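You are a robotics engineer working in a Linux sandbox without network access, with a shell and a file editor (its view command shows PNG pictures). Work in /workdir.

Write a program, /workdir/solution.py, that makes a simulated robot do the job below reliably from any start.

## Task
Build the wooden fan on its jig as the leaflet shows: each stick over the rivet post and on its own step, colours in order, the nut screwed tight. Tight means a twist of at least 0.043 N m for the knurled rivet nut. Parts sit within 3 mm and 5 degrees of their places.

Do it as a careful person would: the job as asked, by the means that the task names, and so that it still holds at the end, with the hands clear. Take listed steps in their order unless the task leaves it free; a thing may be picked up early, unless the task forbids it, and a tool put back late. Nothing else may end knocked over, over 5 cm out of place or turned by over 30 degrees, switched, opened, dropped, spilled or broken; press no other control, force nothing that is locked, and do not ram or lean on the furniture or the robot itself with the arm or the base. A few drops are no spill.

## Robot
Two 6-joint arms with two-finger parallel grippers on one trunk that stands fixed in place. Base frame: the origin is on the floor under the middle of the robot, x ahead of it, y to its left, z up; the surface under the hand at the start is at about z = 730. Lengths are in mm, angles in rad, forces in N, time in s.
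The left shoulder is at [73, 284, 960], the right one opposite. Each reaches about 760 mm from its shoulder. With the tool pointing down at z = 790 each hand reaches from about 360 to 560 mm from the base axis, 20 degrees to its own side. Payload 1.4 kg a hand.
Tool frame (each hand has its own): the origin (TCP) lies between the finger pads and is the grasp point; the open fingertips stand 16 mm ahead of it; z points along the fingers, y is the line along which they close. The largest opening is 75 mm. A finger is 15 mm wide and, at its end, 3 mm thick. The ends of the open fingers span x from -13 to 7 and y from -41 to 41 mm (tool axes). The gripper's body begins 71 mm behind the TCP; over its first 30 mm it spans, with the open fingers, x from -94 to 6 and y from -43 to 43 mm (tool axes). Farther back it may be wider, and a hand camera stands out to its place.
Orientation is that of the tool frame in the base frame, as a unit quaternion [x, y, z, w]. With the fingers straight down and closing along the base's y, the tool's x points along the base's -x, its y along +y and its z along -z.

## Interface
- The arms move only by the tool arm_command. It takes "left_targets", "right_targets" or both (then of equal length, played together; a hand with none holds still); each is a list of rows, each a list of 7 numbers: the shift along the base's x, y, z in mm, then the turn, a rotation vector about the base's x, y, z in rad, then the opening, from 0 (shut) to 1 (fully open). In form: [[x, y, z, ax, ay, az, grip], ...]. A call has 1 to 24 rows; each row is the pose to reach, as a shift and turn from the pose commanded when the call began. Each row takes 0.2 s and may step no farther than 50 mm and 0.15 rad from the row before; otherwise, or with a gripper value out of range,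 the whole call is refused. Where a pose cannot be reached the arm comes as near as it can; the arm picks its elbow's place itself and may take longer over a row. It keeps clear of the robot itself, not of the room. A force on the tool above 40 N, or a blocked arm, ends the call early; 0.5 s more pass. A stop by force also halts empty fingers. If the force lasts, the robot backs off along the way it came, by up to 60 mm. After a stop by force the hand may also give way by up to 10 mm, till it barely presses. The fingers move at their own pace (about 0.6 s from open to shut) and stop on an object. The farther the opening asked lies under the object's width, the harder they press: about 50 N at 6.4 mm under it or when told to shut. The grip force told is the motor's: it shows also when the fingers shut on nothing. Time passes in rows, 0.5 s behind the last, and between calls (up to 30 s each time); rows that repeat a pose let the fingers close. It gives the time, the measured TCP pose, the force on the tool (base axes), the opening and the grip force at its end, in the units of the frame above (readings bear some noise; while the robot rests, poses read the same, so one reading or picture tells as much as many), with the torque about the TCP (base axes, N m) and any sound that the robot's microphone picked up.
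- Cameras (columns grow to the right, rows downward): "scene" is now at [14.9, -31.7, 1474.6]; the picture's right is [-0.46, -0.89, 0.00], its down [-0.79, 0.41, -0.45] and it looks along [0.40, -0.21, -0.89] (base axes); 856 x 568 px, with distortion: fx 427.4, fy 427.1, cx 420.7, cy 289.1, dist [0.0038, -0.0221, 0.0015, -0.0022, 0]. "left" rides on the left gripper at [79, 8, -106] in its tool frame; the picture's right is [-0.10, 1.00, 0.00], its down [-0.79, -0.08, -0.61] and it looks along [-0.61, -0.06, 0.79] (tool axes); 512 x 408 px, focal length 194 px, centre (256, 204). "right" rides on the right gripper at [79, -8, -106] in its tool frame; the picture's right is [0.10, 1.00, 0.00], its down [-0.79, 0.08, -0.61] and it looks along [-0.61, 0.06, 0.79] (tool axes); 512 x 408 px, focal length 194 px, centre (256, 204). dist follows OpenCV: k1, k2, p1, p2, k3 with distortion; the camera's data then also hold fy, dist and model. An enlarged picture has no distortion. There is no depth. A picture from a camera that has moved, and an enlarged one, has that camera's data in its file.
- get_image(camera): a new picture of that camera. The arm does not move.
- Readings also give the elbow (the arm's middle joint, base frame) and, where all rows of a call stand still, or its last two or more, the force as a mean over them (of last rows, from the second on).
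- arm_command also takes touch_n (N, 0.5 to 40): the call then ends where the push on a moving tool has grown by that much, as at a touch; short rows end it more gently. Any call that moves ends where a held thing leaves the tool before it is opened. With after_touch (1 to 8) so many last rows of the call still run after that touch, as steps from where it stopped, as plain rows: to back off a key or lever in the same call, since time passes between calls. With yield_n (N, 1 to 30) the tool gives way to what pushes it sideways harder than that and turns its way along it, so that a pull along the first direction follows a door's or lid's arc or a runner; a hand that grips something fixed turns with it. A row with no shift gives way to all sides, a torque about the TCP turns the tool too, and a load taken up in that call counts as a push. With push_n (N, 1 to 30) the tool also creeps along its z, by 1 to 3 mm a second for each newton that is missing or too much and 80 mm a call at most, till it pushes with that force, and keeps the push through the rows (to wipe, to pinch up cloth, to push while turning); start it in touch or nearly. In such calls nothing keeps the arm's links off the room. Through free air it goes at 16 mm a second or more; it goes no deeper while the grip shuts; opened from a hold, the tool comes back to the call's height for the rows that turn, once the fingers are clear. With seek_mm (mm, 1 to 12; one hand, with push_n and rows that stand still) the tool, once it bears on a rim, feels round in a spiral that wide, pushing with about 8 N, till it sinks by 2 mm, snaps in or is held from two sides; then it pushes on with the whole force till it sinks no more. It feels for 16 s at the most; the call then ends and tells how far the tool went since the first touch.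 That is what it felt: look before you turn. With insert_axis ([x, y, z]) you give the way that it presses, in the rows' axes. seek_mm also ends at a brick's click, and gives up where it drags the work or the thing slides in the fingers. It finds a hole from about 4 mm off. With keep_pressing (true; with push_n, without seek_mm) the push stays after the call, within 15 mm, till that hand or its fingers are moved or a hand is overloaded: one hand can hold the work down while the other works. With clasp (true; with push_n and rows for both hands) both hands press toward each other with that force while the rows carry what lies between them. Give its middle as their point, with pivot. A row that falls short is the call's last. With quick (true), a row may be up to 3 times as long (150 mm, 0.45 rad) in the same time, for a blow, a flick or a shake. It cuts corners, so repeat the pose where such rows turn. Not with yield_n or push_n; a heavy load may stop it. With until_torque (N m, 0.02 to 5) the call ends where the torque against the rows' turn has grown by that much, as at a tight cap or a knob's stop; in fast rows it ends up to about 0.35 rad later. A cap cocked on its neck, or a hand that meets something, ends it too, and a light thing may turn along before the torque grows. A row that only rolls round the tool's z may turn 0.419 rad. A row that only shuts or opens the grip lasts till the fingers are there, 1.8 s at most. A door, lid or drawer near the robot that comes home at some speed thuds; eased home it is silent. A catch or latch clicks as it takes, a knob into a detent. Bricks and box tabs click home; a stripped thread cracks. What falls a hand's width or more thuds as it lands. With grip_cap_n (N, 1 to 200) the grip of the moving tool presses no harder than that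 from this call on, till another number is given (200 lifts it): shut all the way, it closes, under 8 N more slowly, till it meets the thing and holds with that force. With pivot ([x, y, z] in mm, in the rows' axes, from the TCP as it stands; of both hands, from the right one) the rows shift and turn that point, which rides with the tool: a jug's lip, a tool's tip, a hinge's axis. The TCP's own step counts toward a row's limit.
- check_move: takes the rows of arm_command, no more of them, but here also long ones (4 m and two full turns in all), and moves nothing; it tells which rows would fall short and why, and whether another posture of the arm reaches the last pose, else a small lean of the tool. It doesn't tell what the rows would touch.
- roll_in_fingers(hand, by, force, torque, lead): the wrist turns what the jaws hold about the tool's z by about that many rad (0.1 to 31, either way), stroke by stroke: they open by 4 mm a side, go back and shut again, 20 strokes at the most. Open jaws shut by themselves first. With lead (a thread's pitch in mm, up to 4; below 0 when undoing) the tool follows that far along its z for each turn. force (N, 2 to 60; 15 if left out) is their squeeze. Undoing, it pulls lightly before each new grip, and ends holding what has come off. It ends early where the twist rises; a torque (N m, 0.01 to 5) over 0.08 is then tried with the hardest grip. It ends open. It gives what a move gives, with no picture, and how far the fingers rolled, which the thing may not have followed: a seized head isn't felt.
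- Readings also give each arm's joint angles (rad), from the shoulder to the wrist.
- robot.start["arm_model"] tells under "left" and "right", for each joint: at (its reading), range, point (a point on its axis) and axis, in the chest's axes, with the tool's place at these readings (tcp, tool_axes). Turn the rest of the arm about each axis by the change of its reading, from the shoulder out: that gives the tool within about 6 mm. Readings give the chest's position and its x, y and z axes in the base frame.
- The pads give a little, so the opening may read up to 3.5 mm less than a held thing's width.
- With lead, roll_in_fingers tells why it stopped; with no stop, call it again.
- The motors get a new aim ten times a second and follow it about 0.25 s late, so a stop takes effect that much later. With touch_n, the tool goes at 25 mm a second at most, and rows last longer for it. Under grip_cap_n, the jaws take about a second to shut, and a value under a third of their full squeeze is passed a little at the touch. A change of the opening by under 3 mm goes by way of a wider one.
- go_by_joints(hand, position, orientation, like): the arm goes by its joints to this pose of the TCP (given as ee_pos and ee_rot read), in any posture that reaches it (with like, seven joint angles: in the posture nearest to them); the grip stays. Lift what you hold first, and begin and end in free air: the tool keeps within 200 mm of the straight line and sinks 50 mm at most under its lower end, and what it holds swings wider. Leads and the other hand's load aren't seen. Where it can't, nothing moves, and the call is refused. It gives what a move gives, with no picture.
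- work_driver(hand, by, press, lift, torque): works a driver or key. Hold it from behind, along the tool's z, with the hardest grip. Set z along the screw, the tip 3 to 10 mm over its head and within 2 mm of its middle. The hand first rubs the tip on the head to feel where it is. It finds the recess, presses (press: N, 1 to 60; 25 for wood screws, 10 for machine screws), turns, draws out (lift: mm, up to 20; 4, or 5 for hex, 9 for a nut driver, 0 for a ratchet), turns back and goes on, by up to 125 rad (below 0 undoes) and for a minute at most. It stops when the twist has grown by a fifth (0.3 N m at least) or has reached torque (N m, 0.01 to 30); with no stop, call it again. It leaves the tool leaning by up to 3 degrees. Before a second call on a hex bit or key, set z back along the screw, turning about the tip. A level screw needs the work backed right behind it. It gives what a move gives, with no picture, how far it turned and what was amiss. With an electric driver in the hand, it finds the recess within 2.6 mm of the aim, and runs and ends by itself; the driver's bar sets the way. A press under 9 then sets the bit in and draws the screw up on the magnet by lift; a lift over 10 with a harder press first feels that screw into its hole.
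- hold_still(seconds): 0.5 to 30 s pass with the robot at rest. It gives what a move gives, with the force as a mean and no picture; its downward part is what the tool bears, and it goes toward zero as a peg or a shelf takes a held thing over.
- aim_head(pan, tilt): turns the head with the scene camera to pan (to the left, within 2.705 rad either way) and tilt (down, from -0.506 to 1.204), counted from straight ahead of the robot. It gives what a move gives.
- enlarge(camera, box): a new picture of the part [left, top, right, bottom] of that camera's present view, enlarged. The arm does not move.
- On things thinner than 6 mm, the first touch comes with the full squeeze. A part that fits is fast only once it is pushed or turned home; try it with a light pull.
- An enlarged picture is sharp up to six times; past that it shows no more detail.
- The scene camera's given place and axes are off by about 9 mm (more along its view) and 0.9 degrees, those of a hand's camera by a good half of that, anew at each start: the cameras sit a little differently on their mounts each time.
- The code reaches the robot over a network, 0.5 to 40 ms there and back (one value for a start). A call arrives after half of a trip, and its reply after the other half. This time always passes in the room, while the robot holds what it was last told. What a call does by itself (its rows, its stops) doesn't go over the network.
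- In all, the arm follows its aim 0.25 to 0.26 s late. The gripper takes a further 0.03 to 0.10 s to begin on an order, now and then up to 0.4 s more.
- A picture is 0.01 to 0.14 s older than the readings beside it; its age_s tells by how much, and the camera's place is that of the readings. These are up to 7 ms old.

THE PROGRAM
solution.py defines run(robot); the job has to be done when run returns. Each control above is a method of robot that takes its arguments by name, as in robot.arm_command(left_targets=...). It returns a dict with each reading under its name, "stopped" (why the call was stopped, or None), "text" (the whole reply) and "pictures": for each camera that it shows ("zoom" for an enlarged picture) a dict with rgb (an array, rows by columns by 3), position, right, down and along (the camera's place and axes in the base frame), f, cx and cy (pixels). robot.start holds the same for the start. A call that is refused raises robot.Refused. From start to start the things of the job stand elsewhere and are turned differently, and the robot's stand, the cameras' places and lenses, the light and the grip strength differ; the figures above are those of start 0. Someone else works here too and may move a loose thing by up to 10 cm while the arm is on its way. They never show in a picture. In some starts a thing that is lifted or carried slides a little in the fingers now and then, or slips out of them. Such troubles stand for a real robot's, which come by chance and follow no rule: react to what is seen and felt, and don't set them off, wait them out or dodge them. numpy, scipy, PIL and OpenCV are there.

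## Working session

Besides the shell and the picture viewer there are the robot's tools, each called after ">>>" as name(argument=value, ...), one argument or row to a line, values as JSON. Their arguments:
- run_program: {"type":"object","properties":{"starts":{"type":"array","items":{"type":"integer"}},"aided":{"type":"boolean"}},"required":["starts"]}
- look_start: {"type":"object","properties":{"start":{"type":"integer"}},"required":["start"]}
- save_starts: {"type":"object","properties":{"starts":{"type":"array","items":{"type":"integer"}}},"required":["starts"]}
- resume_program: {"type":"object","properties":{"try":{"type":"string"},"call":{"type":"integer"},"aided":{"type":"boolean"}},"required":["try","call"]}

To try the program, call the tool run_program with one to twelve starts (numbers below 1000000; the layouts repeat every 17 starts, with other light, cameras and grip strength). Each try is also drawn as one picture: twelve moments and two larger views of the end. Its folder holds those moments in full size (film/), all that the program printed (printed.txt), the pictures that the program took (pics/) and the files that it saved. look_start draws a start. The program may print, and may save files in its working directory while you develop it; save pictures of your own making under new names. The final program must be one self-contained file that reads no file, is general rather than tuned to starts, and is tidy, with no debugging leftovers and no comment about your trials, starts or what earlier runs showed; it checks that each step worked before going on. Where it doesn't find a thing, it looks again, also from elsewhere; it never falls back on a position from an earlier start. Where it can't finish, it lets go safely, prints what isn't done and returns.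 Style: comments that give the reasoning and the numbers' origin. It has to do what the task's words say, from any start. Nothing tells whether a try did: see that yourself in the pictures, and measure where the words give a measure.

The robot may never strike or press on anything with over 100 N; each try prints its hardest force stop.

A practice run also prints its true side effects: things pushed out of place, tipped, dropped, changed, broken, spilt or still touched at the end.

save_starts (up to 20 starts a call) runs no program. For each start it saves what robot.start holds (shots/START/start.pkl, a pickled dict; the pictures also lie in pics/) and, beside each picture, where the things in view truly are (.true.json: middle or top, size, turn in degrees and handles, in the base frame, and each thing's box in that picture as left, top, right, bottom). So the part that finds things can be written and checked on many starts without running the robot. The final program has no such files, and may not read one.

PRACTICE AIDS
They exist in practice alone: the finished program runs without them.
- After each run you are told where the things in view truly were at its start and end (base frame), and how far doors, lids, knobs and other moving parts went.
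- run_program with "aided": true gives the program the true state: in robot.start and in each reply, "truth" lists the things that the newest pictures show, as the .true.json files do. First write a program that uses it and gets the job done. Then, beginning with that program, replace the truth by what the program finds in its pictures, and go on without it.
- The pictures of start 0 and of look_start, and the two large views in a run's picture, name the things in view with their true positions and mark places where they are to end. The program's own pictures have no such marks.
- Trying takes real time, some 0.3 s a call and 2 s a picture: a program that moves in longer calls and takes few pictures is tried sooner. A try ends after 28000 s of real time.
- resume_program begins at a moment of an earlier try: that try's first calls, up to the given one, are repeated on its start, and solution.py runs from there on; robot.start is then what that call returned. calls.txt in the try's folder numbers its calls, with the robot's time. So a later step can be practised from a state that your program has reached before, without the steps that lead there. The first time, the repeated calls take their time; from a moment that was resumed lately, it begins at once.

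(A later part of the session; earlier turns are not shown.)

```bash
cd /workdir; cat src/45_search.py src/50_plan.py
```

```text
# ------------------------------------------------------------------------------------------
# Searching a wide view for likely places of things. The edge fit has the last word.
# ------------------------------------------------------------------------------------------

# The hue of each stick's wood (degrees), with its cream diamonds taken as white. Guards have none.
COLOURS = {"guard": None, "red": -4, "orange": 21, "yellow": 56, "green": 135, "blue": 223}


def stick_colour(view, place):
    """The name of a stick's colour, or None where too little of it shows."""
    # Each diamond is compared with the wood right next to it, which lies in the same shade.
    cream, plain = (apply(place, np.outer(xs, X)) for xs in (DIAMONDS, DIAMONDS - DIAMOND_PITCH / 2))
    seen = view.sees(cream) & view.sees(plain)
    if seen.sum() < 3:
        return None
    shares = view.colour(plain[seen]) / (view.colour(cream[seen]) + 1)
    share = shares[np.argsort(shares.min(axis=1))[:3]].mean(axis=0)  # those least paled by glare
    tint = share @ np.exp(1j * np.array([0, 120, 240]) * DEGREE)
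    if abs(tint) < 0.27 * (1 - share.min()):
        return "guard"
    return max(list(COLOURS)[1:], key=lambda name: np.cos(np.angle(tint) - COLOURS[name] * DEGREE))


def is_white(view, points):
    colour = np.median(view.colour(points), axis=0)
    return colour.min() > 0.7 * colour.max()


class Chart:
    """A view laid out on a level plane, at one pixel a millimetre: rows along x, columns along y."""

    HEIGHT = 745.0  # between the table and the sticks on their racks

    def __init__(self, view):
        self.view, self.corner = view, np.array([STAND[1, 0], view.eye[1] - 420, self.HEIGHT])
        points = self.corner + np.moveaxis(np.indices((600, 840, 1)), 0, -1)[:, :, 0]
        steep = unit(view.eye - points)[..., 2] > 0.5  # flatter views are blurred and full of glare
        self.known = (view.sees(points) & steep).astype(np.uint8)
        # In logarithms, a difference between neighbours does not depend on the light.
        tone = np.log(cv2.GaussianBlur(view.colour(points), (0, 0), 0.8) + 6)
        self.pale, self.golden = tone.min(axis=2), tone[..., :2].min(axis=2) - tone[..., 2]

    def place(self, view, cell, z, yaw=0.0):
        """The pose at height z that shows in this cell, by a newer estimate of the same view."""
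        pixels = self.view.project(self.corner + np.r_[cell, 0] + [0 * X, turn(yaw * Z) @ X])
        middle, ahead = view.on_plane(pixels, z)
        return level(middle, np.arctan2(*(ahead - middle)[1::-1]))

    def spots(self, image, width, contrast, areas, longest):
        """The cells and areas of patches that are less wide than width and stand out by contrast."""
        disc = cv2.getStructuringElement(cv2.MORPH_ELLIPSE, (width, width))
        above = cv2.morphologyEx(image, cv2.MORPH_TOPHAT, disc)
        # Cut off at half their height, strong patches keep their true size.
        marked = (above > np.maximum(contrast, cv2.dilate(above, np.ones((5, 5))) / 2)) * self.known
        _, _, boxes, middles = cv2.connectedComponentsWithStats(marked, connectivity=4)
        right = (boxes[:, 4] > areas[0]) & (boxes[:, 4] < areas[1]) & (boxes[:, 2:4].max(axis=1) < longest)
        return middles[right, ::-1], boxes[right, 4]

    def sticks(self):
        """The middle cell and the yaw of each row of seven diamonds; they grow toward the tip."""
        cells, areas = self.spots(self.pale, 13, 0.15, (10, 110), 18)
        apart, rows = length(cells[:, None] - cells) / (DIAMONDS[-1] - DIAMONDS[0]), []
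        for first, last in np.argwhere(np.abs(apart - 1) < 0.2):
            off = length(np.linspace(cells[first], cells[last], 7)[:, None] - cells)
            row = off.argmin(axis=1)
            if off.min(axis=1).max() < 2.2 and areas[row[4:]].sum() > areas[row[:3]].sum():
                rows.append((cells[row].mean(axis=0), np.arctan2(*(cells[last] - cells[first])[::-1])))
        return rows

    def small_parts(self, kind):
        if kind is WASHER_KIND:
            return self.spots(self.pale, 21, 0.2, (90, 330), 24)[0]
        return self.spots(self.golden, 31, 0.25, (70, 900), 75)[0]

    def plates(self):
        """Middle cells and yaws where a plate is paler than what lies round it and than its steps."""
        coarse, half = 4, 60
        known, pale = (cv2.resize(np.float32(image), None, None, 1 / coarse, 1 / coarse, cv2.INTER_AREA)
                       for image in (self.known, self.pale * self.known))
        across = np.moveaxis(np.mgrid[-half:half + 1, -half:half + 1, :1], 0, -1)[:, :, 0]
        yaws, scores, best = np.arange(0, 360, 6) * DEGREE, [], []
        for yaw in yaws:
            points = coarse * across @ turn(yaw * Z)
            outside = (np.abs(points) - (PLATE_TOP[2] - PLATE_MIDDLE))[..., :2].max(axis=-1)
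            x, y, _ = np.moveaxis(points + PLATE_MIDDLE, -1, 0)
            steps = (np.abs(np.hypot(x, y) - 138) < 10) & (np.abs(np.arctan2(y, x)) < STEP_ANGLES[0])
            means = []
            for part in ((outside < 0) & (outside > -20), (outside > 0) & (outside < 20), steps):
                total, share = (cv2.filter2D(image, -1, np.float32(part / part.sum()),
                                             borderType=cv2.BORDER_CONSTANT) for image in (pale, known))
                means.append(np.where(share > 0.5, total / np.maximum(share, 0.5), np.nan))
            rim, around, steps = means
            scores.append(np.nan_to_num(np.minimum(rim - around, (rim - steps) / 2)))
        scores = np.array(scores)
        for _ in range(3):
            at, row, column = np.unravel_index(np.argmax(scores), scores.shape)
            best.append((coarse * (np.array([row, column]) + 0.5), yaws[at]))
            scores[np.cos(yaws - yaws[at]) > 0.9, max(row - 15, 0):row + 15, max(column - 15, 0):column + 15] = 0
        return best


# ------------------------------------------------------------------------------------------
# Choosing the arm and the grip. Costs have no unit; 1 is "a little awkward".
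# ------------------------------------------------------------------------------------------

CRUISE = 835.0  # the TCP's height on its way: the fingertips pass 30 mm over the standing post
STAND = np.array([[-300, -430, 0], [140, 430, 893]], float)  # what the shoulders are mounted on
# Points round the palm and the camera's bracket, from where check_move finds the stand;
# the last one lies under the camera and keeps its view free.
HAND_CORNERS = np.array([[x, side * y, z] for side in (-1, 1) for x, y, z in (
    *((x, 82, z) for x in (-104, -40, 25) for z in (-70, -130)), (-104, 27, -70), (120, 25, -140), (85, 15, -80))])
# What comes lowest when the hand leans: the edge of the gripper's body, or the camera.
HAND_EDGES = np.array([[x, side * y, z] for side in (-1, 0, 1) for x, y, z in ((-94, 43, -71), (120, 25, -140))])
HANDOVER = 4.0  # the cost of laying a part down and taking it up anew


def gaps(places, points, corners):
    """How near points that ride on each of many poses come to the upright box round the corners."""
    points = points @ np.swapaxes(places[..., :3, :3], -1, -2) + places[..., None, :3, 3]
    outside = np.maximum(corners.min(axis=0) - points, points - corners.max(axis=0))
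    return length(np.maximum(outside, 0)).min(axis=-1)


def clearances(places, points, obstacles):
    """The gaps to each of the obstacles, which are given as (pose, corners)."""
    return np.array([gaps(inverse(place) @ places, points, corners) for place, corners in obstacles])


def strain(arm, tools):
    """Grows as the joints near their limits on the way down to these poses; endless beyond them."""
    joints = arm.solve(np.array([pose(up * Z - arm.shift[:3]) @ tools for up in (0, 45)])) - arm.offsets
    room = np.minimum(joints - LOWEST, HIGHEST - joints).min(axis=0)
    # What the arm could still stretch: sag and the joints' offsets can use up some 20 mm of it.
    slack = (UPPER_ARM + FOREARM) * (1 - np.cos(joints[..., 2].min(axis=0) / 2))
    stand = gaps(tools, HAND_CORNERS, STAND)
    possible = (room.min(axis=-1) > 0.04) & (slack > 12) & (stand > 10)
    room = np.maximum(room, 0.04)
    cost = (np.sum(0.06 / room / (room + 0.15), axis=-1) + (28 / np.maximum(slack, 12)) ** 2
            + np.clip(35 - stand, 0, None) ** 2 / 150)
    # Two hands with their cameras need some 280 mm between their wrists.
    wrists = (tools @ pose(WRIST))[..., :2, 3]
    cost += np.clip(280 - length(wrists - apply(arm.other.rest, WRIST)[:2]), 0, None) / 5
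    # Beyond the stand and the outermost thing there may be a wall, and one of glass does not
    # show. The forearm's end stands some 60 mm out from the wrist.
    wall = max(arm.sign * arm.base[1] + arm.room, STAND[1, 1])
    outward = (arm.sign * (tools[..., 1, :3] @ HAND_CORNERS.T + tools[..., 1, 3:])).max(axis=-1)
    cost += np.clip(outward - wall - 50, 0, None) / 8 + np.clip(arm.sign * wrists[..., 1] + 60 - wall, 0, None) / 2.5
    for tool in arm.shunned:
        apart = ((tools - tool) @ np.c_[HAND_CORNERS[::4], np.ones(len(HAND_CORNERS[::4]))].T)[..., :2, :]
        cost += 6 * np.exp(-np.mean(apart ** 2, axis=(-1, -2)) / 35 ** 2)
    return np.where(possible, cost, np.inf)


def bumping(tools, obstacles):
    """Grows as the leaning hand comes near something on the table; endless where it would touch."""
    room = (tools[..., 2, :3] @ HAND_EDGES.T + tools[..., 2, 3:]).min(axis=-1) - TABLE - 10
    low = (room > 0) & (room < 55)  # nothing on the table stands higher
    room[low] = np.minimum(room[low], clearances(tools[low], HAND_EDGES, obstacles).min(axis=0))
    return np.where(room > 2, np.clip(10 - room, 0, None) ** 2 / 8, np.inf)


def taking(arms, kind, places, obstacles, flat=True):
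    """The cost of each arm and grip on a part at these places. On a floor, a rolled hand grips badly."""
    tools = places[..., None, :, :] @ kind.grips
    costs = kind.costs + bumping(tools, obstacles) + 4 * flat * np.abs(kind.rolls)
    return np.array([costs + strain(arm, tools) for arm in arms])


def finger_room(thing, tools, points, obstacles):
    """The gaps between points on the fingers and each obstacle that reaches up to their ends."""
    ends = thing.pose[2, 3] + max(thing.kind.ends, thing.kind.bottom if thing.strayed else -np.inf)
    high = [apply(*obstacle)[:, 2].max() > ends - 1 for obstacle in obstacles]
    return clearances(tools, points, obstacles)[high]


def free_spots(kind, obstacles, table):
    """Poses on the known part of the table where a part can lie with room for the fingers."""
    (near, right), (far, left) = table
    yaws = np.arange(0, 360, 10 if kind.folds == 1 else 360) * DEGREE
    spots = np.array([level([x, y, TABLE - kind.bottom], yaw) @ pose(-kind.at * X)
                      for x in np.arange(near, far, 15) for y in np.arange(right, left, 30)
                      for yaw in yaws])
    outline = along(contour(kind.corners, 1000 * Z), 12)[:, :3]
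    for obstacle in obstacles:
        spots = spots[clearances(spots, outline, [obstacle])[0] > 20]
    points = (spots @ np.c_[outline, np.ones(len(outline))].T)[:, :2].transpose(0, 2, 1)
    return spots[np.all((points > table[0]) & (points < table[1]), axis=(1, 2))]


def plan(arms, thing, goals, jig, obstacles, table):
    """How best to get a part to one of the goals: (cost, arm, grip, goal, whether that is all).

    Where no grip serves both ends, the goal is a spot on the table from which another does.
    """
    kind = thing.kind
    near = finger_room(thing, thing.pose @ kind.grips, np.vstack(fingers(thing.opening, 0, 0, 6)), obstacles)
    crowding = np.sum(np.clip(12 - near, 0, None) ** 2, axis=0) / 12
    take = (taking(arms, kind, thing.pose, obstacles, thing.lies_flat) + crowding)[:, None]
    tools = jig @ goals[:, None] @ kind.grips
    # Facing along the fan, the camera has the whole jig in view. Its -x is where the tool faces.
    facing = (1 + tools[..., :3, 0] @ jig[:3, 0]) * (kind.folds > 1)
    # The flatter the view, the more an error of distance shifts the nut, whose hole can't be seen.
    flat = 6 * kind.costs * (kind is NUT_KIND)
    put = np.array([strain(arm, tools) for arm in arms]) + facing + flat + bumping(tools, obstacles)
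    options = [(take + put, goals, True)]
    spots = free_spots(kind, obstacles, table) if (take + put).min() > HANDOVER + 2 else []
    if len(spots):
        onward = (taking(arms, kind, spots, obstacles) + put.min(axis=1, keepdims=True)).min(axis=(0, 2))
        tools = spots[:, None] @ kind.grips
        lay = np.array([strain(arm, tools) for arm in arms]) + bumping(tools, obstacles)
        options.append((take + lay + onward[:, None] + HANDOVER * (1 + 3 * thing.times_laid), spots, False))
    costs, ends, direct = min(options, key=lambda option: option[0].min())
    arm, end, grip = np.unravel_index(np.argmin(costs), costs.shape)
    return costs.min(), arms[arm], kind.grips[grip], ends[end], direct


def viewpoints(arms, jig):
    """Three arms and tool poses over the post that face different ways, the easiest first."""
    choices = []
    for yaw in np.arange(-120, 121, 40) * DEGREE:
        tools = [jig @ level(yaw=yaw) @ hand([30, 0, CRUISE - PLATE], 0, pitch * DEGREE) for pitch in (0, 16)]
        choices.append(min(((strain(arm, tool) + abs(yaw), arm, tool) for arm in arms for tool in tools),
                           key=lambda choice: choice[0]))
    return [choice[1:] for choice in sorted(choices, key=lambda choice: choice[0])[:3] if choice[0] < np.inf]


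def best_stroke(arms, axis):
    """The arm, the grip and the yaws (from, to) for the easiest long turn about an upright axis."""
    yaws, strokes = np.arange(0, 540, 15) * DEGREE, []
    for arm in arms:
        for pitch in (-8, 0, 8, 16):
            grip = NUT_KIND.grip(0, pitch * DEGREE, 0)
            costs = strain(arm, np.array([axis @ level(yaw=yaw) @ grip for yaw in yaws]))
            strokes += [(costs[end:end + span + 1].max() + (pitch / 8) ** 2 + 50 / span,
                         arm, grip, yaws[end + span], yaws[end])
                        for end in range(24) for span in range(3, 12)]
    cost, *stroke = min(strokes, key=lambda stroke: stroke[0])
    if cost == np.inf:
        raise Trouble("neither arm can turn the nut")
    return stroke
```

```bash
cd /workdir; cat src/55_eyes.py src/60_hands.py
```

```text
# ------------------------------------------------------------------------------------------
# Finding and measuring things with the hand cameras.
# ------------------------------------------------------------------------------------------

KINDS = {"post": POST_KIND, "washer": WASHER_KIND, "nut": NUT_KIND,
         **dict.fromkeys(COLOURS, STICK_KIND), "guard": GUARD_KIND}
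SMALL_PARTS = {"post", "washer", "nut"}
ANYWHERE = doubt(30, 8, 4, 10)  # a part that may lie on the table, the jig or a rack
# The share of its edge points that must lie on real edges to count as seeing a thing: where it
# can hardly be missing, where it is expected, and where none was expected.
GOOD, FAIR, SURE = 0.6, 0.7, 0.8


class Eyes:
    def __init__(self, robot):
        self.arms = [Arm(robot, "left"), Arm(robot, "right")]
        self.arms[0].other, self.arms[1].other = self.arms[::-1]
        self.world = World(self.arms)
        self.jig, self.racks = Thing("jig", JIG_KIND), []
        self.handled = set()  # the names of the parts that have been picked up, and so may have fallen

    def fitted(self):
        return [thing for thing in self.world.things if thing.carrier is self.jig]

    def loose(self, name):
        return [thing for thing in self.world.things if thing.name == name and not thing.carrier]

    def views(self, arm, pictures, hidden_by=(), bodies=()):
        bodies = [*bodies, *(apply(arm.place, body) for body in gripper_bulk(arm.width)),
                  *(body for thing in hidden_by if thing for body in thing.bulk)]
        return [View(picture, arm.place @ arm.mount, bodies) for picture in pictures]

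    def close_up(self, arm, thing, margin):
        corners = thing.kind.corners
        if thing.carrier is arm:
            corners = corners[corners[:, 0] < 40]
        return arm.photograph(apply(thing.place, corners), margin)

    def calibrate(self, arm):
        """Finds where the camera sits on the hand from where it sees the open fingertips."""
        tips = end_of(fingers(arm.width, -14, 0.65, 8.3), TIP - 24, arm.mount[:3, 3])
        view = View(arm.photograph(apply(arm.place, tips.lines[0][:, :3]), 16), arm.mount)
        fit = max((best_fit([view], tips, pose(z * Z), doubt(8, 5, 0.3, 0.5), 16, keep=5)
                   for z in range(-12, 13, 6)), key=lambda fit: fit.quality)
        # A fit on a finger's ridge instead of its outline gets three quarters of the edges.
        arm.calibrated = fit.quality > 0.86
        if arm.calibrated:
            arm.mount = inverse(fit.pose) @ arm.mount

    def built_jig(self, arm, picture, place):
        """The jig's shape with what is built on it: the sticks hide some edges and add their own."""
        built = [apply(place @ thing.pose, body) for thing in self.fitted() for body in thing.shape.bulk]
        view = View(picture, arm.place @ arm.mount, built)
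        bare = self.jig.shape.edges(view.eye)
        marks = STICK_KIND.shape.edges(view.eye)
        marks = marks[(marks[:, 0] > 155) | (np.abs(marks[:, 1]) < 6) & (marks[:, 0] > 65)][::3]
        return Shape([bare[view.sees(apply(place, bare[:, :3]))]] + [
            np.c_[apply(thing.pose, marks[:, :3]), marks[:, 3:] @ thing.pose[:3, :3].T]
            for thing in self.fitted() if thing.name in COLOURS], play=0.2 + 0.03 * len(self.fitted()))

    def locate(self, arm, thing, picture, radius, yaws=(0.0,)):
        """Measures a loose thing near where it is thought to be; tells whether it was there."""
        self.world.loosen(thing, doubt(radius / 4, 0.01, 0.01, 0.2 + np.ptp(yaws) / DEGREE / 4))
        prior, views = self.world.expect(arm, thing), self.views(arm, [picture], [arm.held])
        shape = self.built_jig(arm, picture, thing.pose) if thing is self.jig else thing.shape
        radius += 2 * np.sqrt(max(prior[0, 0], prior[1, 1]))
        fit = best_fit(views, shape, thing.pose, prior, radius, yaws)
        if fit.quality < SURE:  # an error of tilt or height distorts what the scan compares
            fits = [best_fit(views, shape, thing.pose, 4 * prior, radius, yaws, lift=z) for z in (-8, -4, 4, 8)]
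            fit = max(fit, *fits, Fit(views, shape, thing.pose, prior, 8, fit.step), key=lambda fit: fit.quality)
        # Close up, glare can spoil a hue; so it only counts where a neighbour may have been fitted.
        other = (thing.name in COLOURS and length(fit.step[:2]) > 10
                 and stick_colour(views[0], fit.pose) not in (None, thing.name))
        if fit.quality < FAIR or other:
            return False
        self.world.learn(arm, thing, fit)
        return True

    def reconsider(self, arm, thing, picture):
        """From afar, a lying nut looks much alike from both ends, and much like one that stands."""
        views, prior = self.views(arm, [picture]), self.trial(arm, thing.pose, doubt(4, 4, 2, 6))
        upright = thing.kind.upright
        standing = best_fit(views, upright.shape, level(thing.pose[:3, 3] - upright.bottom * Z), prior, 12)
        lying, turned = (best_fit(views, thing.shape, thing.pose @ level(yaw=yaw), prior, 8) for yaw in (0, np.pi))
        if standing.quality > 0.88:
            thing.kind, thing.pose = upright, level(standing.pose[:3, 3])
        elif turned.evidence > lying.evidence:
            thing.pose = turned.pose
        else:
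            return
        raise Trouble(f"the {thing.name} lies otherwise than it seemed")

    def measure(self, arm, thing, pictures, prior, radius=3.0, hidden_by=(), shape=None, start=pose()):
        """Fits a thing that rides on an arm or the jig; start and the doubt are in its own axes."""
        axes = np.kron(np.eye(2), thing.place[:3, :3])
        return best_fit(self.views(arm, pictures, hidden_by), shape or thing.shape, thing.place @ start,
                        axes @ prior @ axes.T, radius)

    def trial(self, arm, place, spread):
        """The doubt in the pose of a new thing as the arm's camera sees it."""
        lever, slot = arm.leverage(place[:3, 3]), self.world.slot(arm)
        return spread + lever @ self.world.doubt[np.ix_(slot, slot)] @ lever.T

    def recognise(self, arm, views, thing, fit):
        """Takes a fit for this thing, if it agrees with what is known of it."""
        prior, step = self.world.expect(arm, thing), step_between(thing.pose, fit.pose)
        agrees = step @ np.linalg.solve(prior + fit.doubt, step) < 30  # chi square, six numbers
        if agrees:
            self.world.learn(arm, thing, Fit(views, fit.shape, thing.pose, prior, 1.0, step))
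        return agrees

    def search(self, arm, missing, thorough):
        """Takes in what a wide view shows: the jig, all sticks, and the missing small parts.

        A thorough search also looks for those that have fallen over.
        """
        picture = arm.panorama()
        self.world.fade(arm)
        chart = Chart(self.views(arm, [picture], [arm.held])[0])
        # Sticks show an arm's errors best and so come first, unless some may lie on a moved jig.
        if not self.fitted():
            self.find_sticks(arm, picture, chart)
        self.find_jig(arm, picture, chart)
        if self.jig in self.world.things:
            if self.fitted():
                self.find_sticks(arm, picture, chart)
            for name in sorted(missing & SMALL_PARTS, reverse=True):
                self.find_small_parts(arm, picture, chart, name, KINDS[name])
            for name, kind in TOPPLED.items():
                if thorough and name in missing and not self.loose(name):
                    self.find_small_parts(arm, picture, chart, name, kind)

    def find_jig(self, arm, picture, chart):
        spread = doubt(30, 0.3, 0.05, 10)
        for cell, yaw in chart.plates():
            place = chart.place(self.views(arm, [picture])[0], cell, PLATE, yaw) @ pose(-PLATE_MIDDLE)
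            views, prior = self.views(arm, [picture], [arm.held]), self.trial(arm, place, spread)
            shape = self.built_jig(arm, picture, place)
            steps = scan(views[0], shape, place, 30, np.arange(-6, 7, 3) * DEGREE, 3)[0]
            fit = max((Fit(views, shape, place, prior, reach, step)
                       for step in steps for reach in (5, 14)), key=lambda fit: fit.quality)
            if fit.quality > FAIR and fit.count > 100:
                if self.jig not in self.world.things or not self.recognise(arm, views, self.jig, fit):
                    self.world.put(self.jig, place, spread)
                    self.world.learn(arm, self.jig, fit)
                return

    def find_sticks(self, arm, picture, chart):
        for cell, yaw in chart.sticks():
            views, tries = self.views(arm, [picture], [arm.held]), []
            for z in (STICK_LEVEL, TABLE + 4, PLATE + 22)[:3 if self.handled else 1]:
                place = chart.place(views[0], cell, z, yaw) @ pose(-DIAMONDS[3] * X)
                tries.append((best_fit(views, STICK_KIND.shape, place, self.trial(arm, place, ANYWHERE), 4), place))
            fit, place = max(tries, key=lambda each: each[0].quality)
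            name = stick_colour(views[0], fit.pose)
            if fit.quality < SURE or not name or self.in_fan(fit.pose):
                continue
            if any(self.recognise(arm, views, twin, each) for twin in self.loose(name) for each, _ in tries):
                continue
            for twin in self.loose(name):
                if length(twin.pose[:2, 3] - fit.pose[:2, 3]) < 30:
                    self.world.forget(twin)
            # Until something has been picked up, a stick most likely lies on a rack's rails.
            stick = Thing(name, KINDS[name])
            self.world.put(stick, raised(place, STICK_KIND.bottom - stick.kind.bottom), doubt(30, 0.7, 0.3, 10))
            stick.strayed = bool(self.handled) or not self.recognise(arm, views, stick, fit)
            if stick.strayed:
                self.world.put(stick, place, ANYWHERE)
                self.world.learn(arm, stick, fit)
            else:
                self.racks.append(stick.pose)

    def in_fan(self, place):
        """Whether a stick at this place is one of those fitted: these lie 30 mm apart at their steps."""
        ends = [0 * X, 137 * X]
        return any(length((apply(stick.place, ends) - apply(place, ends))[:, :2]).max() < 10
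                   for stick in self.fitted() if stick.name in COLOURS)

    def find_small_parts(self, arm, picture, chart, name, kind):
        lying, fallen = isinstance(kind, Toppled), name in self.handled
        spread = doubt(30, 8, 6 if lying else 4 if fallen and self.fitted() else 0.3, 30)
        yaws = np.arange(0, 90, 15) * DEGREE if kind is POST_KIND else (0.0,)
        for cell in chart.small_parts(kind):
            views, tries = self.views(arm, [picture], [arm.held]), []
            for floor in (PLATE - 6, PLATE + 10, PLATE + 25)[:3 if fallen else 1]:
                # What stands out is the top of a washer or nut, but the lower half of the post.
                top = floor - kind.bottom
                place = raised(chart.place(views[0], cell, max(top, PLATE)), min(top - PLATE, 0))
                # On the fan, a bare outline fits too many things.
                highest = self.floors(place)[1]
                if self.taken(place, name) or floor > highest or lying and highest > RAILS:
                    continue
                starts = [place]
                if lying:
                    steps = scan(views[0], kind.shape, place, 14, np.arange(0, 360, 8) * DEGREE, 3)[0]
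                    starts = [stepped(place, step) @ other for step in steps for other in kind.likewise]
                tries += [(best_fit(views, kind.shape, start, self.trial(arm, start, spread), 3 if lying else 14, yaws),
                           start) for start in starts]
            if not tries:
                continue
            fit, place = max(tries, key=lambda each: each[0].evidence if lying else each[0].quality)
            whole = views[0].sees(apply(fit.pose, kind.corners)).all()
            white = is_white(views[0], apply(fit.pose, kind.patch))
            if fit.quality >= SURE and whole and white == (kind is WASHER_KIND):
                # From afar, the size of so small a thing tells its distance poorly.
                z = np.clip(fit.pose[2, 3] + kind.bottom, *self.floors(fit.pose)) - kind.bottom
                way = views[0].on_plane(views[0].project(fit.pose[:3, 3]), z) - fit.pose[:3, 3]
                if not self.taken(pose(way) @ fit.pose, name):
                    part = Thing(name, kind, fallen)
                    self.world.put(part, place, spread)
                    self.world.learn(arm, part, fit)
                    part.pose = pose(way) @ part.pose
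                    self.world.loosen(part, doubt(4, 5, 0.01, 3))

    def floors(self, place):
        """The lowest and the highest that a part can lie at a place: on the table, a rack or the fan."""
        if gaps(inverse(self.jig.pose) @ place, np.zeros((1, 3)), slab(PLATE_TOP + 99 * Z, 198)) > 0:
            return TABLE, RAILS
        return TABLE, max([RAILS] + [stick.place[2, 3] for stick in self.fitted() if stick.name in COLOURS])

    def taken(self, place, name):
        """Whether what shows at a place is out of reach, a small part already known, or likely a pin.

        Only a fallen washer or nut is looked for among the jig's pins and next to the post.
        """
        if min(length((place[:3, 3] - arm.base)[:2]) for arm in self.arms) > 660:
            return True
        x, y, _ = apply(inverse(self.jig.pose), place[:3, 3])
        pins = abs(np.hypot(x, y) - 137) < 22 and abs(np.arctan2(y, x)) < STEP_ANGLES[0] + 0.25
        gap = min([np.inf] + [length((thing.place - place)[:2, 3])
                              for thing in self.world.things if thing.name in SMALL_PARTS])
        return gap < 14 if name in self.handled and name != "post" else gap < 22 or pins


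# ------------------------------------------------------------------------------------------
# Picking up and putting in place.
# ------------------------------------------------------------------------------------------

POST_TOP = POST_HEIGHT - SOCKET_DEPTH
# Where to aim, in mm off the measured place, when a part has not gone in at once.
NUDGES = 0.9 * np.array([0 * X, 0 * X, X, -X, Y, -Y])
CLEAR = 55.0  # a lift that takes the fingertips from the plate to above the post
PAD_GIVE = 4.5  # the opening reads up to 3.5 mm under a held thing's width, and is noisy
# The nut goes down by its 1 mm pitch for six turns. Fingers that squeeze it with 24 N slip at
# some 0.2 N m: well over the 0.043 N m asked, and clear of the 0.07 N m that the wrist's own
# friction can show.
NUT_HOME, SQUEEZE, TIGHT = POST_TOP + NUT_HEIGHT - 5.2, 24, 0.115


class Hands(Eyes):
    def __init__(self, robot):
        super().__init__(robot)
        self.checked = True  # whether the last part on the jig has been seen in its place
        self.hemmed_in = False  # whether the fingers have failed to get round a fallen part
        self.last_turns, self.slips = 0.0, 0  # those on the nut since it is nearly down

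    def lose(self, thing):
        self.world.forget(thing)
        raise Trouble(f"the {thing.name} is not where it was")

    def holds(self, arm, kind):
        return kind.width - PAD_GIVE < arm.width < kind.width + 3

    def pick(self, arm, thing, grip):
        kind = thing.kind
        arm.opening = thing.opening
        arm.travel(raised(thing.pose @ grip, 45), CRUISE)
        yaws = np.arange(-4, 5, 2) * DEGREE if kind.folds < 12 else (0.0,)
        picture = self.close_up(arm, thing, 22)
        if not self.locate(arm, thing, picture, 8, yaws):
            self.lose(thing)
        if kind is TOPPLED["nut"]:
            self.reconsider(arm, thing, picture)
        # Over a floor, the fingers are lined up just above it and then set down on it.
        hover = kind.bottom - kind.ends + 2.5 if thing.lies_flat else 0.0
        for _ in range(4):
            arm.settle(raised(thing.pose @ grip, hover))
            if not self.locate(arm, thing, self.close_up(arm, thing, 8), 3):
                arm.shunned.append(arm.place)
                self.lose(thing)
            miss = step_between(raised(thing.pose @ grip, hover), arm.place)
            if length(miss[:2]) < 2.0 and abs(miss[2]) < 1.0:
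                break
        self.hemmed_in = thing.strayed  # till the fingers hold it
        if length(miss[:2]) > 5 or miss[2] > 3:  # shutting the fingers there would shove the part
            arm.shunned.append(arm.place)
            raise Trouble(f"the fingers do not get down to the {thing.name}")
        if hover:
            arm.sink(raised(thing.pose @ grip, hover - 5), 1.2)
        held = inverse(arm.place) @ thing.pose
        arm.set_fingers(0)
        if not self.holds(arm, kind):
            arm.set_fingers(thing.opening)
            self.lose(thing)
        self.hemmed_in = False
        held[1, 3] = 0  # the fingers have pushed it to their middle
        thing.came_from, thing.pose, thing.carrier, arm.held = thing.pose, held, arm, thing
        self.handled.add(thing.name)
        arm.move(raised(arm.place, 25))

    def drag(self, arm, thing, grip, way):
        """Presses the shut fingertips on a part and draws it 25 mm along a level way."""
        self.hemmed_in, arm.opening = False, 0
        arm.travel(raised(thing.pose @ grip, 45), CRUISE)
        if not self.locate(arm, thing, self.close_up(arm, thing, 22), 8):
            self.lose(thing)
        # Behind its middle, they roll a round part ahead of them.
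        kind, behind = thing.kind, pose(-0.3 * thing.kind.width * way)
        tool = raised(behind @ thing.pose @ grip, 2 * kind.middle - kind.bottom - kind.ends)
        arm.settle(raised(tool, 3))
        arm.sink(raised(tool, -5), 1.2)
        arm.sink(pose(25 * way) @ raised(tool, -5), 4)
        arm.move(raised(arm.place, CLEAR), 8)
        self.world.forget(thing)

    def aim(self, arm, goal):
        """The tool pose that brings the held thing to a pose on the jig."""
        return self.jig.pose @ goal @ inverse(arm.held.pose)

    def miss(self, arm, goal):
        return step_between(self.jig.pose @ goal, arm.held.place)

    def see_jig(self, arm, radius=3.0):
        whole = arm.photograph(self.jig.bulk[0], 10)
        if not self.locate(arm, self.jig, whole, radius):
            self.lose(self.jig)
        return whole

    def see_held(self, arm, whole, shape=None):
        """Measures the part in the fingers, where it may have slid or tipped."""
        part = arm.held
        pictures = [self.close_up(arm, part, 14), whole]
        fit = self.measure(arm, part, pictures, doubt(1.5, 1.2, 1.5, 2), shape=shape)
        if fit.quality < (0.85 if part.kind.folds == 1 else 0.68):  # brass shows weak edges
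            grasp = pose(apply(inverse(part.pose), (TIP - 3) * Z))
            starts = [grasp @ pose(rotation=turn(tilt * DEGREE * part.pose[1, :3])) @ inverse(grasp)
                      for tilt in range(-15, 16, 5)]
            starts += [pose(-slid * Z) for slid in (5, 10, 15) if part.kind is POST_KIND]
            fits = [self.measure(arm, part, pictures, doubt(4, 3, 3, 2), 12, shape=shape, start=start)
                    for start in starts]
            fit = max(fit, *fits, key=lambda other: other.quality + 0.1 * (other is fit))
        if fit.quality < GOOD or not self.holds(arm, part.kind):
            raise Trouble(f"the {part.name} is not seen in the fingers")
        part.pose = inverse(arm.place) @ fit.pose

    def see_post(self, arm):
        """The fit of the post's tip, which has half a millimetre of play in its socket."""
        post = self.fitted()[0]
        tip = end_of([SHAFT], POST_HEIGHT - 7, apply(inverse(post.place) @ arm.place, arm.mount[:3, 3]))
        picture = arm.photograph(apply(post.place, SHAFT), 6)
        return self.measure(arm, post, [picture], doubt(0.8, 0.1, 0.1, 0.1), 2.0, [arm.held], tip)

    def arrive(self, arm, mouth):
        """Carries the part to just beyond its mouth, where both are in plain view."""
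        arm.travel(raised(self.aim(arm, mouth), 16) @ pose(-16 * X), self.cruise(arm))
        self.see_held(arm, self.see_jig(arm, 8))

    def cruise(self, arm):
        """The post hangs lower from the fingers than the other parts."""
        return CRUISE + 25 * (arm.held.name == "post")

    def line_up(self, arm, goal):
        for _ in range(4):
            arm.settle(self.aim(arm, goal))
            whole = self.see_jig(arm)
            miss = self.miss(arm, goal)
            if length(miss[:2]) < 1.0 and abs(miss[2]) < 1.5 and abs(miss[5]) < 0.8 * DEGREE:
                break
        return whole

    def engage(self, arm, mouth, depth):
        """Lowers the part from its mouth by depth. The arm is soft, so one that misses rests lightly."""
        is_post, bias = arm.held.kind is POST_KIND, 0 * Z
        for nudge in NUDGES:
            self.line_up(arm, pose(nudge + bias + 2 * Z) @ mouth)
            arm.sink(self.aim(arm, pose(nudge + bias - (depth + 2) * Z) @ mouth), 1.2)
            whole = self.see_jig(arm)
            felt, before = self.miss(arm, mouth)[2], arm.held.pose
            self.see_held(arm, whole, SUNK_POST if is_post else None)
            seen = self.miss(arm, mouth)
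            if max(felt, seen[2]) < -0.4 * depth and length(seen[:2]) < 2.5:
                return
            if is_post and abs(felt) < 3.5:
                # On the rim, the foot tells the error of distance, which lies along the line of sight.
                sight = (arm.held.place - arm.place @ arm.mount)[:3, 3] @ self.jig.pose[:3, :3]
                bias, arm.held.pose = 0.7 * felt * sight * (X + Y) / sight[2], before
            self.arrive(arm, mouth)
        raise Trouble(f"the {arm.held.name} does not go in")

    def seat_post(self, arm, goal):
        mouth = raised(goal, SOCKET_DEPTH)
        self.arrive(arm, mouth)
        self.engage(arm, mouth, SOCKET_DEPTH)

    def over_post(self, arm, goal):
        """Brings the part to the post; gives the pose in which its underside meets the tip."""
        mouth = raised(goal, POST_TOP - arm.held.kind.bottom - goal[2, 3])
        self.arrive(arm, mouth)
        tip = self.see_post(arm)
        if tip.quality >= GOOD:
            return pose(tip.step[:3] @ self.jig.pose[:3, :3]) @ mouth
        if tip.count >= 20:  # else the part or the fingers hide it
            raise Trouble("the post is not seen in its socket")
        return mouth

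    def thread(self, arm, goal):
        mouth = self.over_post(arm, goal)
        # The fingertips reach below the part, so it is let go where they are just clear.
        tips = apply(inverse(arm.held.pose), np.vstack(fingers(arm.width, 0, 0, 3)))
        drop = max(arm.held.kind.bottom - tips[:, 2].min(), 0) + 0.5
        way = mouth[2, 3] - goal[2, 3] - drop
        self.engage(arm, mouth, min(way, 8))
        arm.sink(self.aim(arm, raised(mouth, -way)))

    def start_nut(self, arm, goal):
        """The thread takes the nut at the first touch; lifting it then would pull the post out."""
        mouth, self.last_turns, self.slips = self.over_post(arm, goal), 0.0, 0
        self.see_held(arm, self.line_up(arm, raised(mouth, 7)))
        self.line_up(arm, raised(mouth, 6))
        try:
            arm.sink(self.aim(arm, raised(mouth, -4)), 1.2)
            arm.move(self.aim(arm, raised(mouth, -3) @ level(yaw=-0.25)))
        except Trouble as trouble:
            print(trouble)

    def let_go(self, arm, place, carrier=None):
        part, arm.held = arm.held, None
        self.world.forget(part)  # so that the parts on the jig stay listed from the bottom up
        self.world.put(part, place, doubt(4, 1, 0.3, 2))
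        part.carrier, part.strayed = carrier, False
        arm.set_fingers(part.kind.width + 8)
        arm.move(raised(arm.place, CLEAR), 8)

    def lay_down(self, arm, spot):
        tool = spot @ inverse(arm.held.pose)
        # Fingertips that reach below the part meet the table first.
        tool = raised(tool, max(TABLE - apply(tool, np.vstack(fingers(arm.width, 0, 0, 3)))[:, 2].min(), 0))
        arm.travel(raised(tool, 25), self.cruise(arm))
        arm.settle(raised(tool, 3))
        arm.sink(raised(tool, -3), 1.2)
        arm.held.times_laid += 1
        self.let_go(arm, spot)

    def offset(self, arm, part):
        """How far a part on the jig lies from its place, as a step; None if it isn't seen there."""
        post, whole = self.fitted()[0], self.see_jig(arm)
        if part is post:
            fit = self.see_post(arm)
        else:
            pictures = [arm.photograph(apply(part.place, ring(12, 0)), 8), whole]
            stump = np.vstack([apply(post.place, ring(2.8, POST_HEIGHT)), apply(part.place, ring(2.8, 0))])
            views = self.views(arm, pictures, bodies=[] if part.kind is NUT_KIND else [stump])
            fit = best_fit(views, part.shape, part.place, doubt(0.6, 3, 0.5, 1.5), 4)
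        return fit.step if fit.quality >= GOOD else None

    def tighten(self, arm, nut, grip, first, last):
        """Turns the nut, stroke by stroke, till it is down and the fingers slip on it."""
        middle, binding = (first + last) / 2, 0
        ready = level(nut.pose[2, 3] * Z, middle) @ grip
        arm.opening = NUT_KIND.width + 11
        arm.travel(raised(self.jig.pose @ ready, 30), CRUISE)
        self.see_jig(arm, 8)
        arm.settle(self.jig.pose @ ready)
        for stroke in range(45):
            step = self.offset(arm, nut)
            if step is None:
                self.checked = False
                raise Trouble("the nut is not seen on the post")
            nut.pose = raised(nut.pose, 0.8 * step[2])
            # Its height is seen to within 1.2 mm. So a nut this low has little more than three
            # turns left, and fingers that went round four times have slipped, felt or not.
            down = nut.pose[2, 3] < NUT_HOME + 2.2
            if down and (self.slips >= 3 or self.last_turns > 4):
                return arm.move(raised(arm.place, CLEAR), 8)
            # Slipping fingers roll off the nut in a long stroke. What twist they show depends
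            # on where among the flutes they stop, so the short strokes differ.
            short = binding or self.slips or nut.pose[2, 3] < NUT_HOME + 1.5
            half = min(first - middle, 0.5 + 0.08 * (stroke % 3) if short else np.pi)
            if binding >= 4 and not down:  # a nut that binds while it is still high up is turned back
                half, binding = middle - first, 0
            axis = self.jig.pose @ level(nut.pose[2, 3] * Z)
            tool = arm.swing(axis, grip, middle, middle + half)
            if length(step_between(tool, arm.place)[:3]) > 3:
                arm.make_up(tool)
            arm.set_fingers(0, SQUEEZE)
            # A little push, counted from where the fingers have shut, keeps the post down in its socket.
            push = 2.5 + np.clip(tool[2, 3] - arm.place[2, 3], 0, 5)
            arm.swing(raised(axis, -push), grip, middle + half, middle - half)
            gripped = self.holds(arm, NUT_KIND)
            binding = binding + 1 if gripped and arm.twist > TIGHT else 0
            self.slips += down and binding > 0
            self.last_turns += (gripped and down) * half / np.pi
            arm.set_fingers(NUT_KIND.width + 11)
            arm.swing(axis, grip, middle - half, middle)
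        raise Trouble("the nut does not come tight")
```

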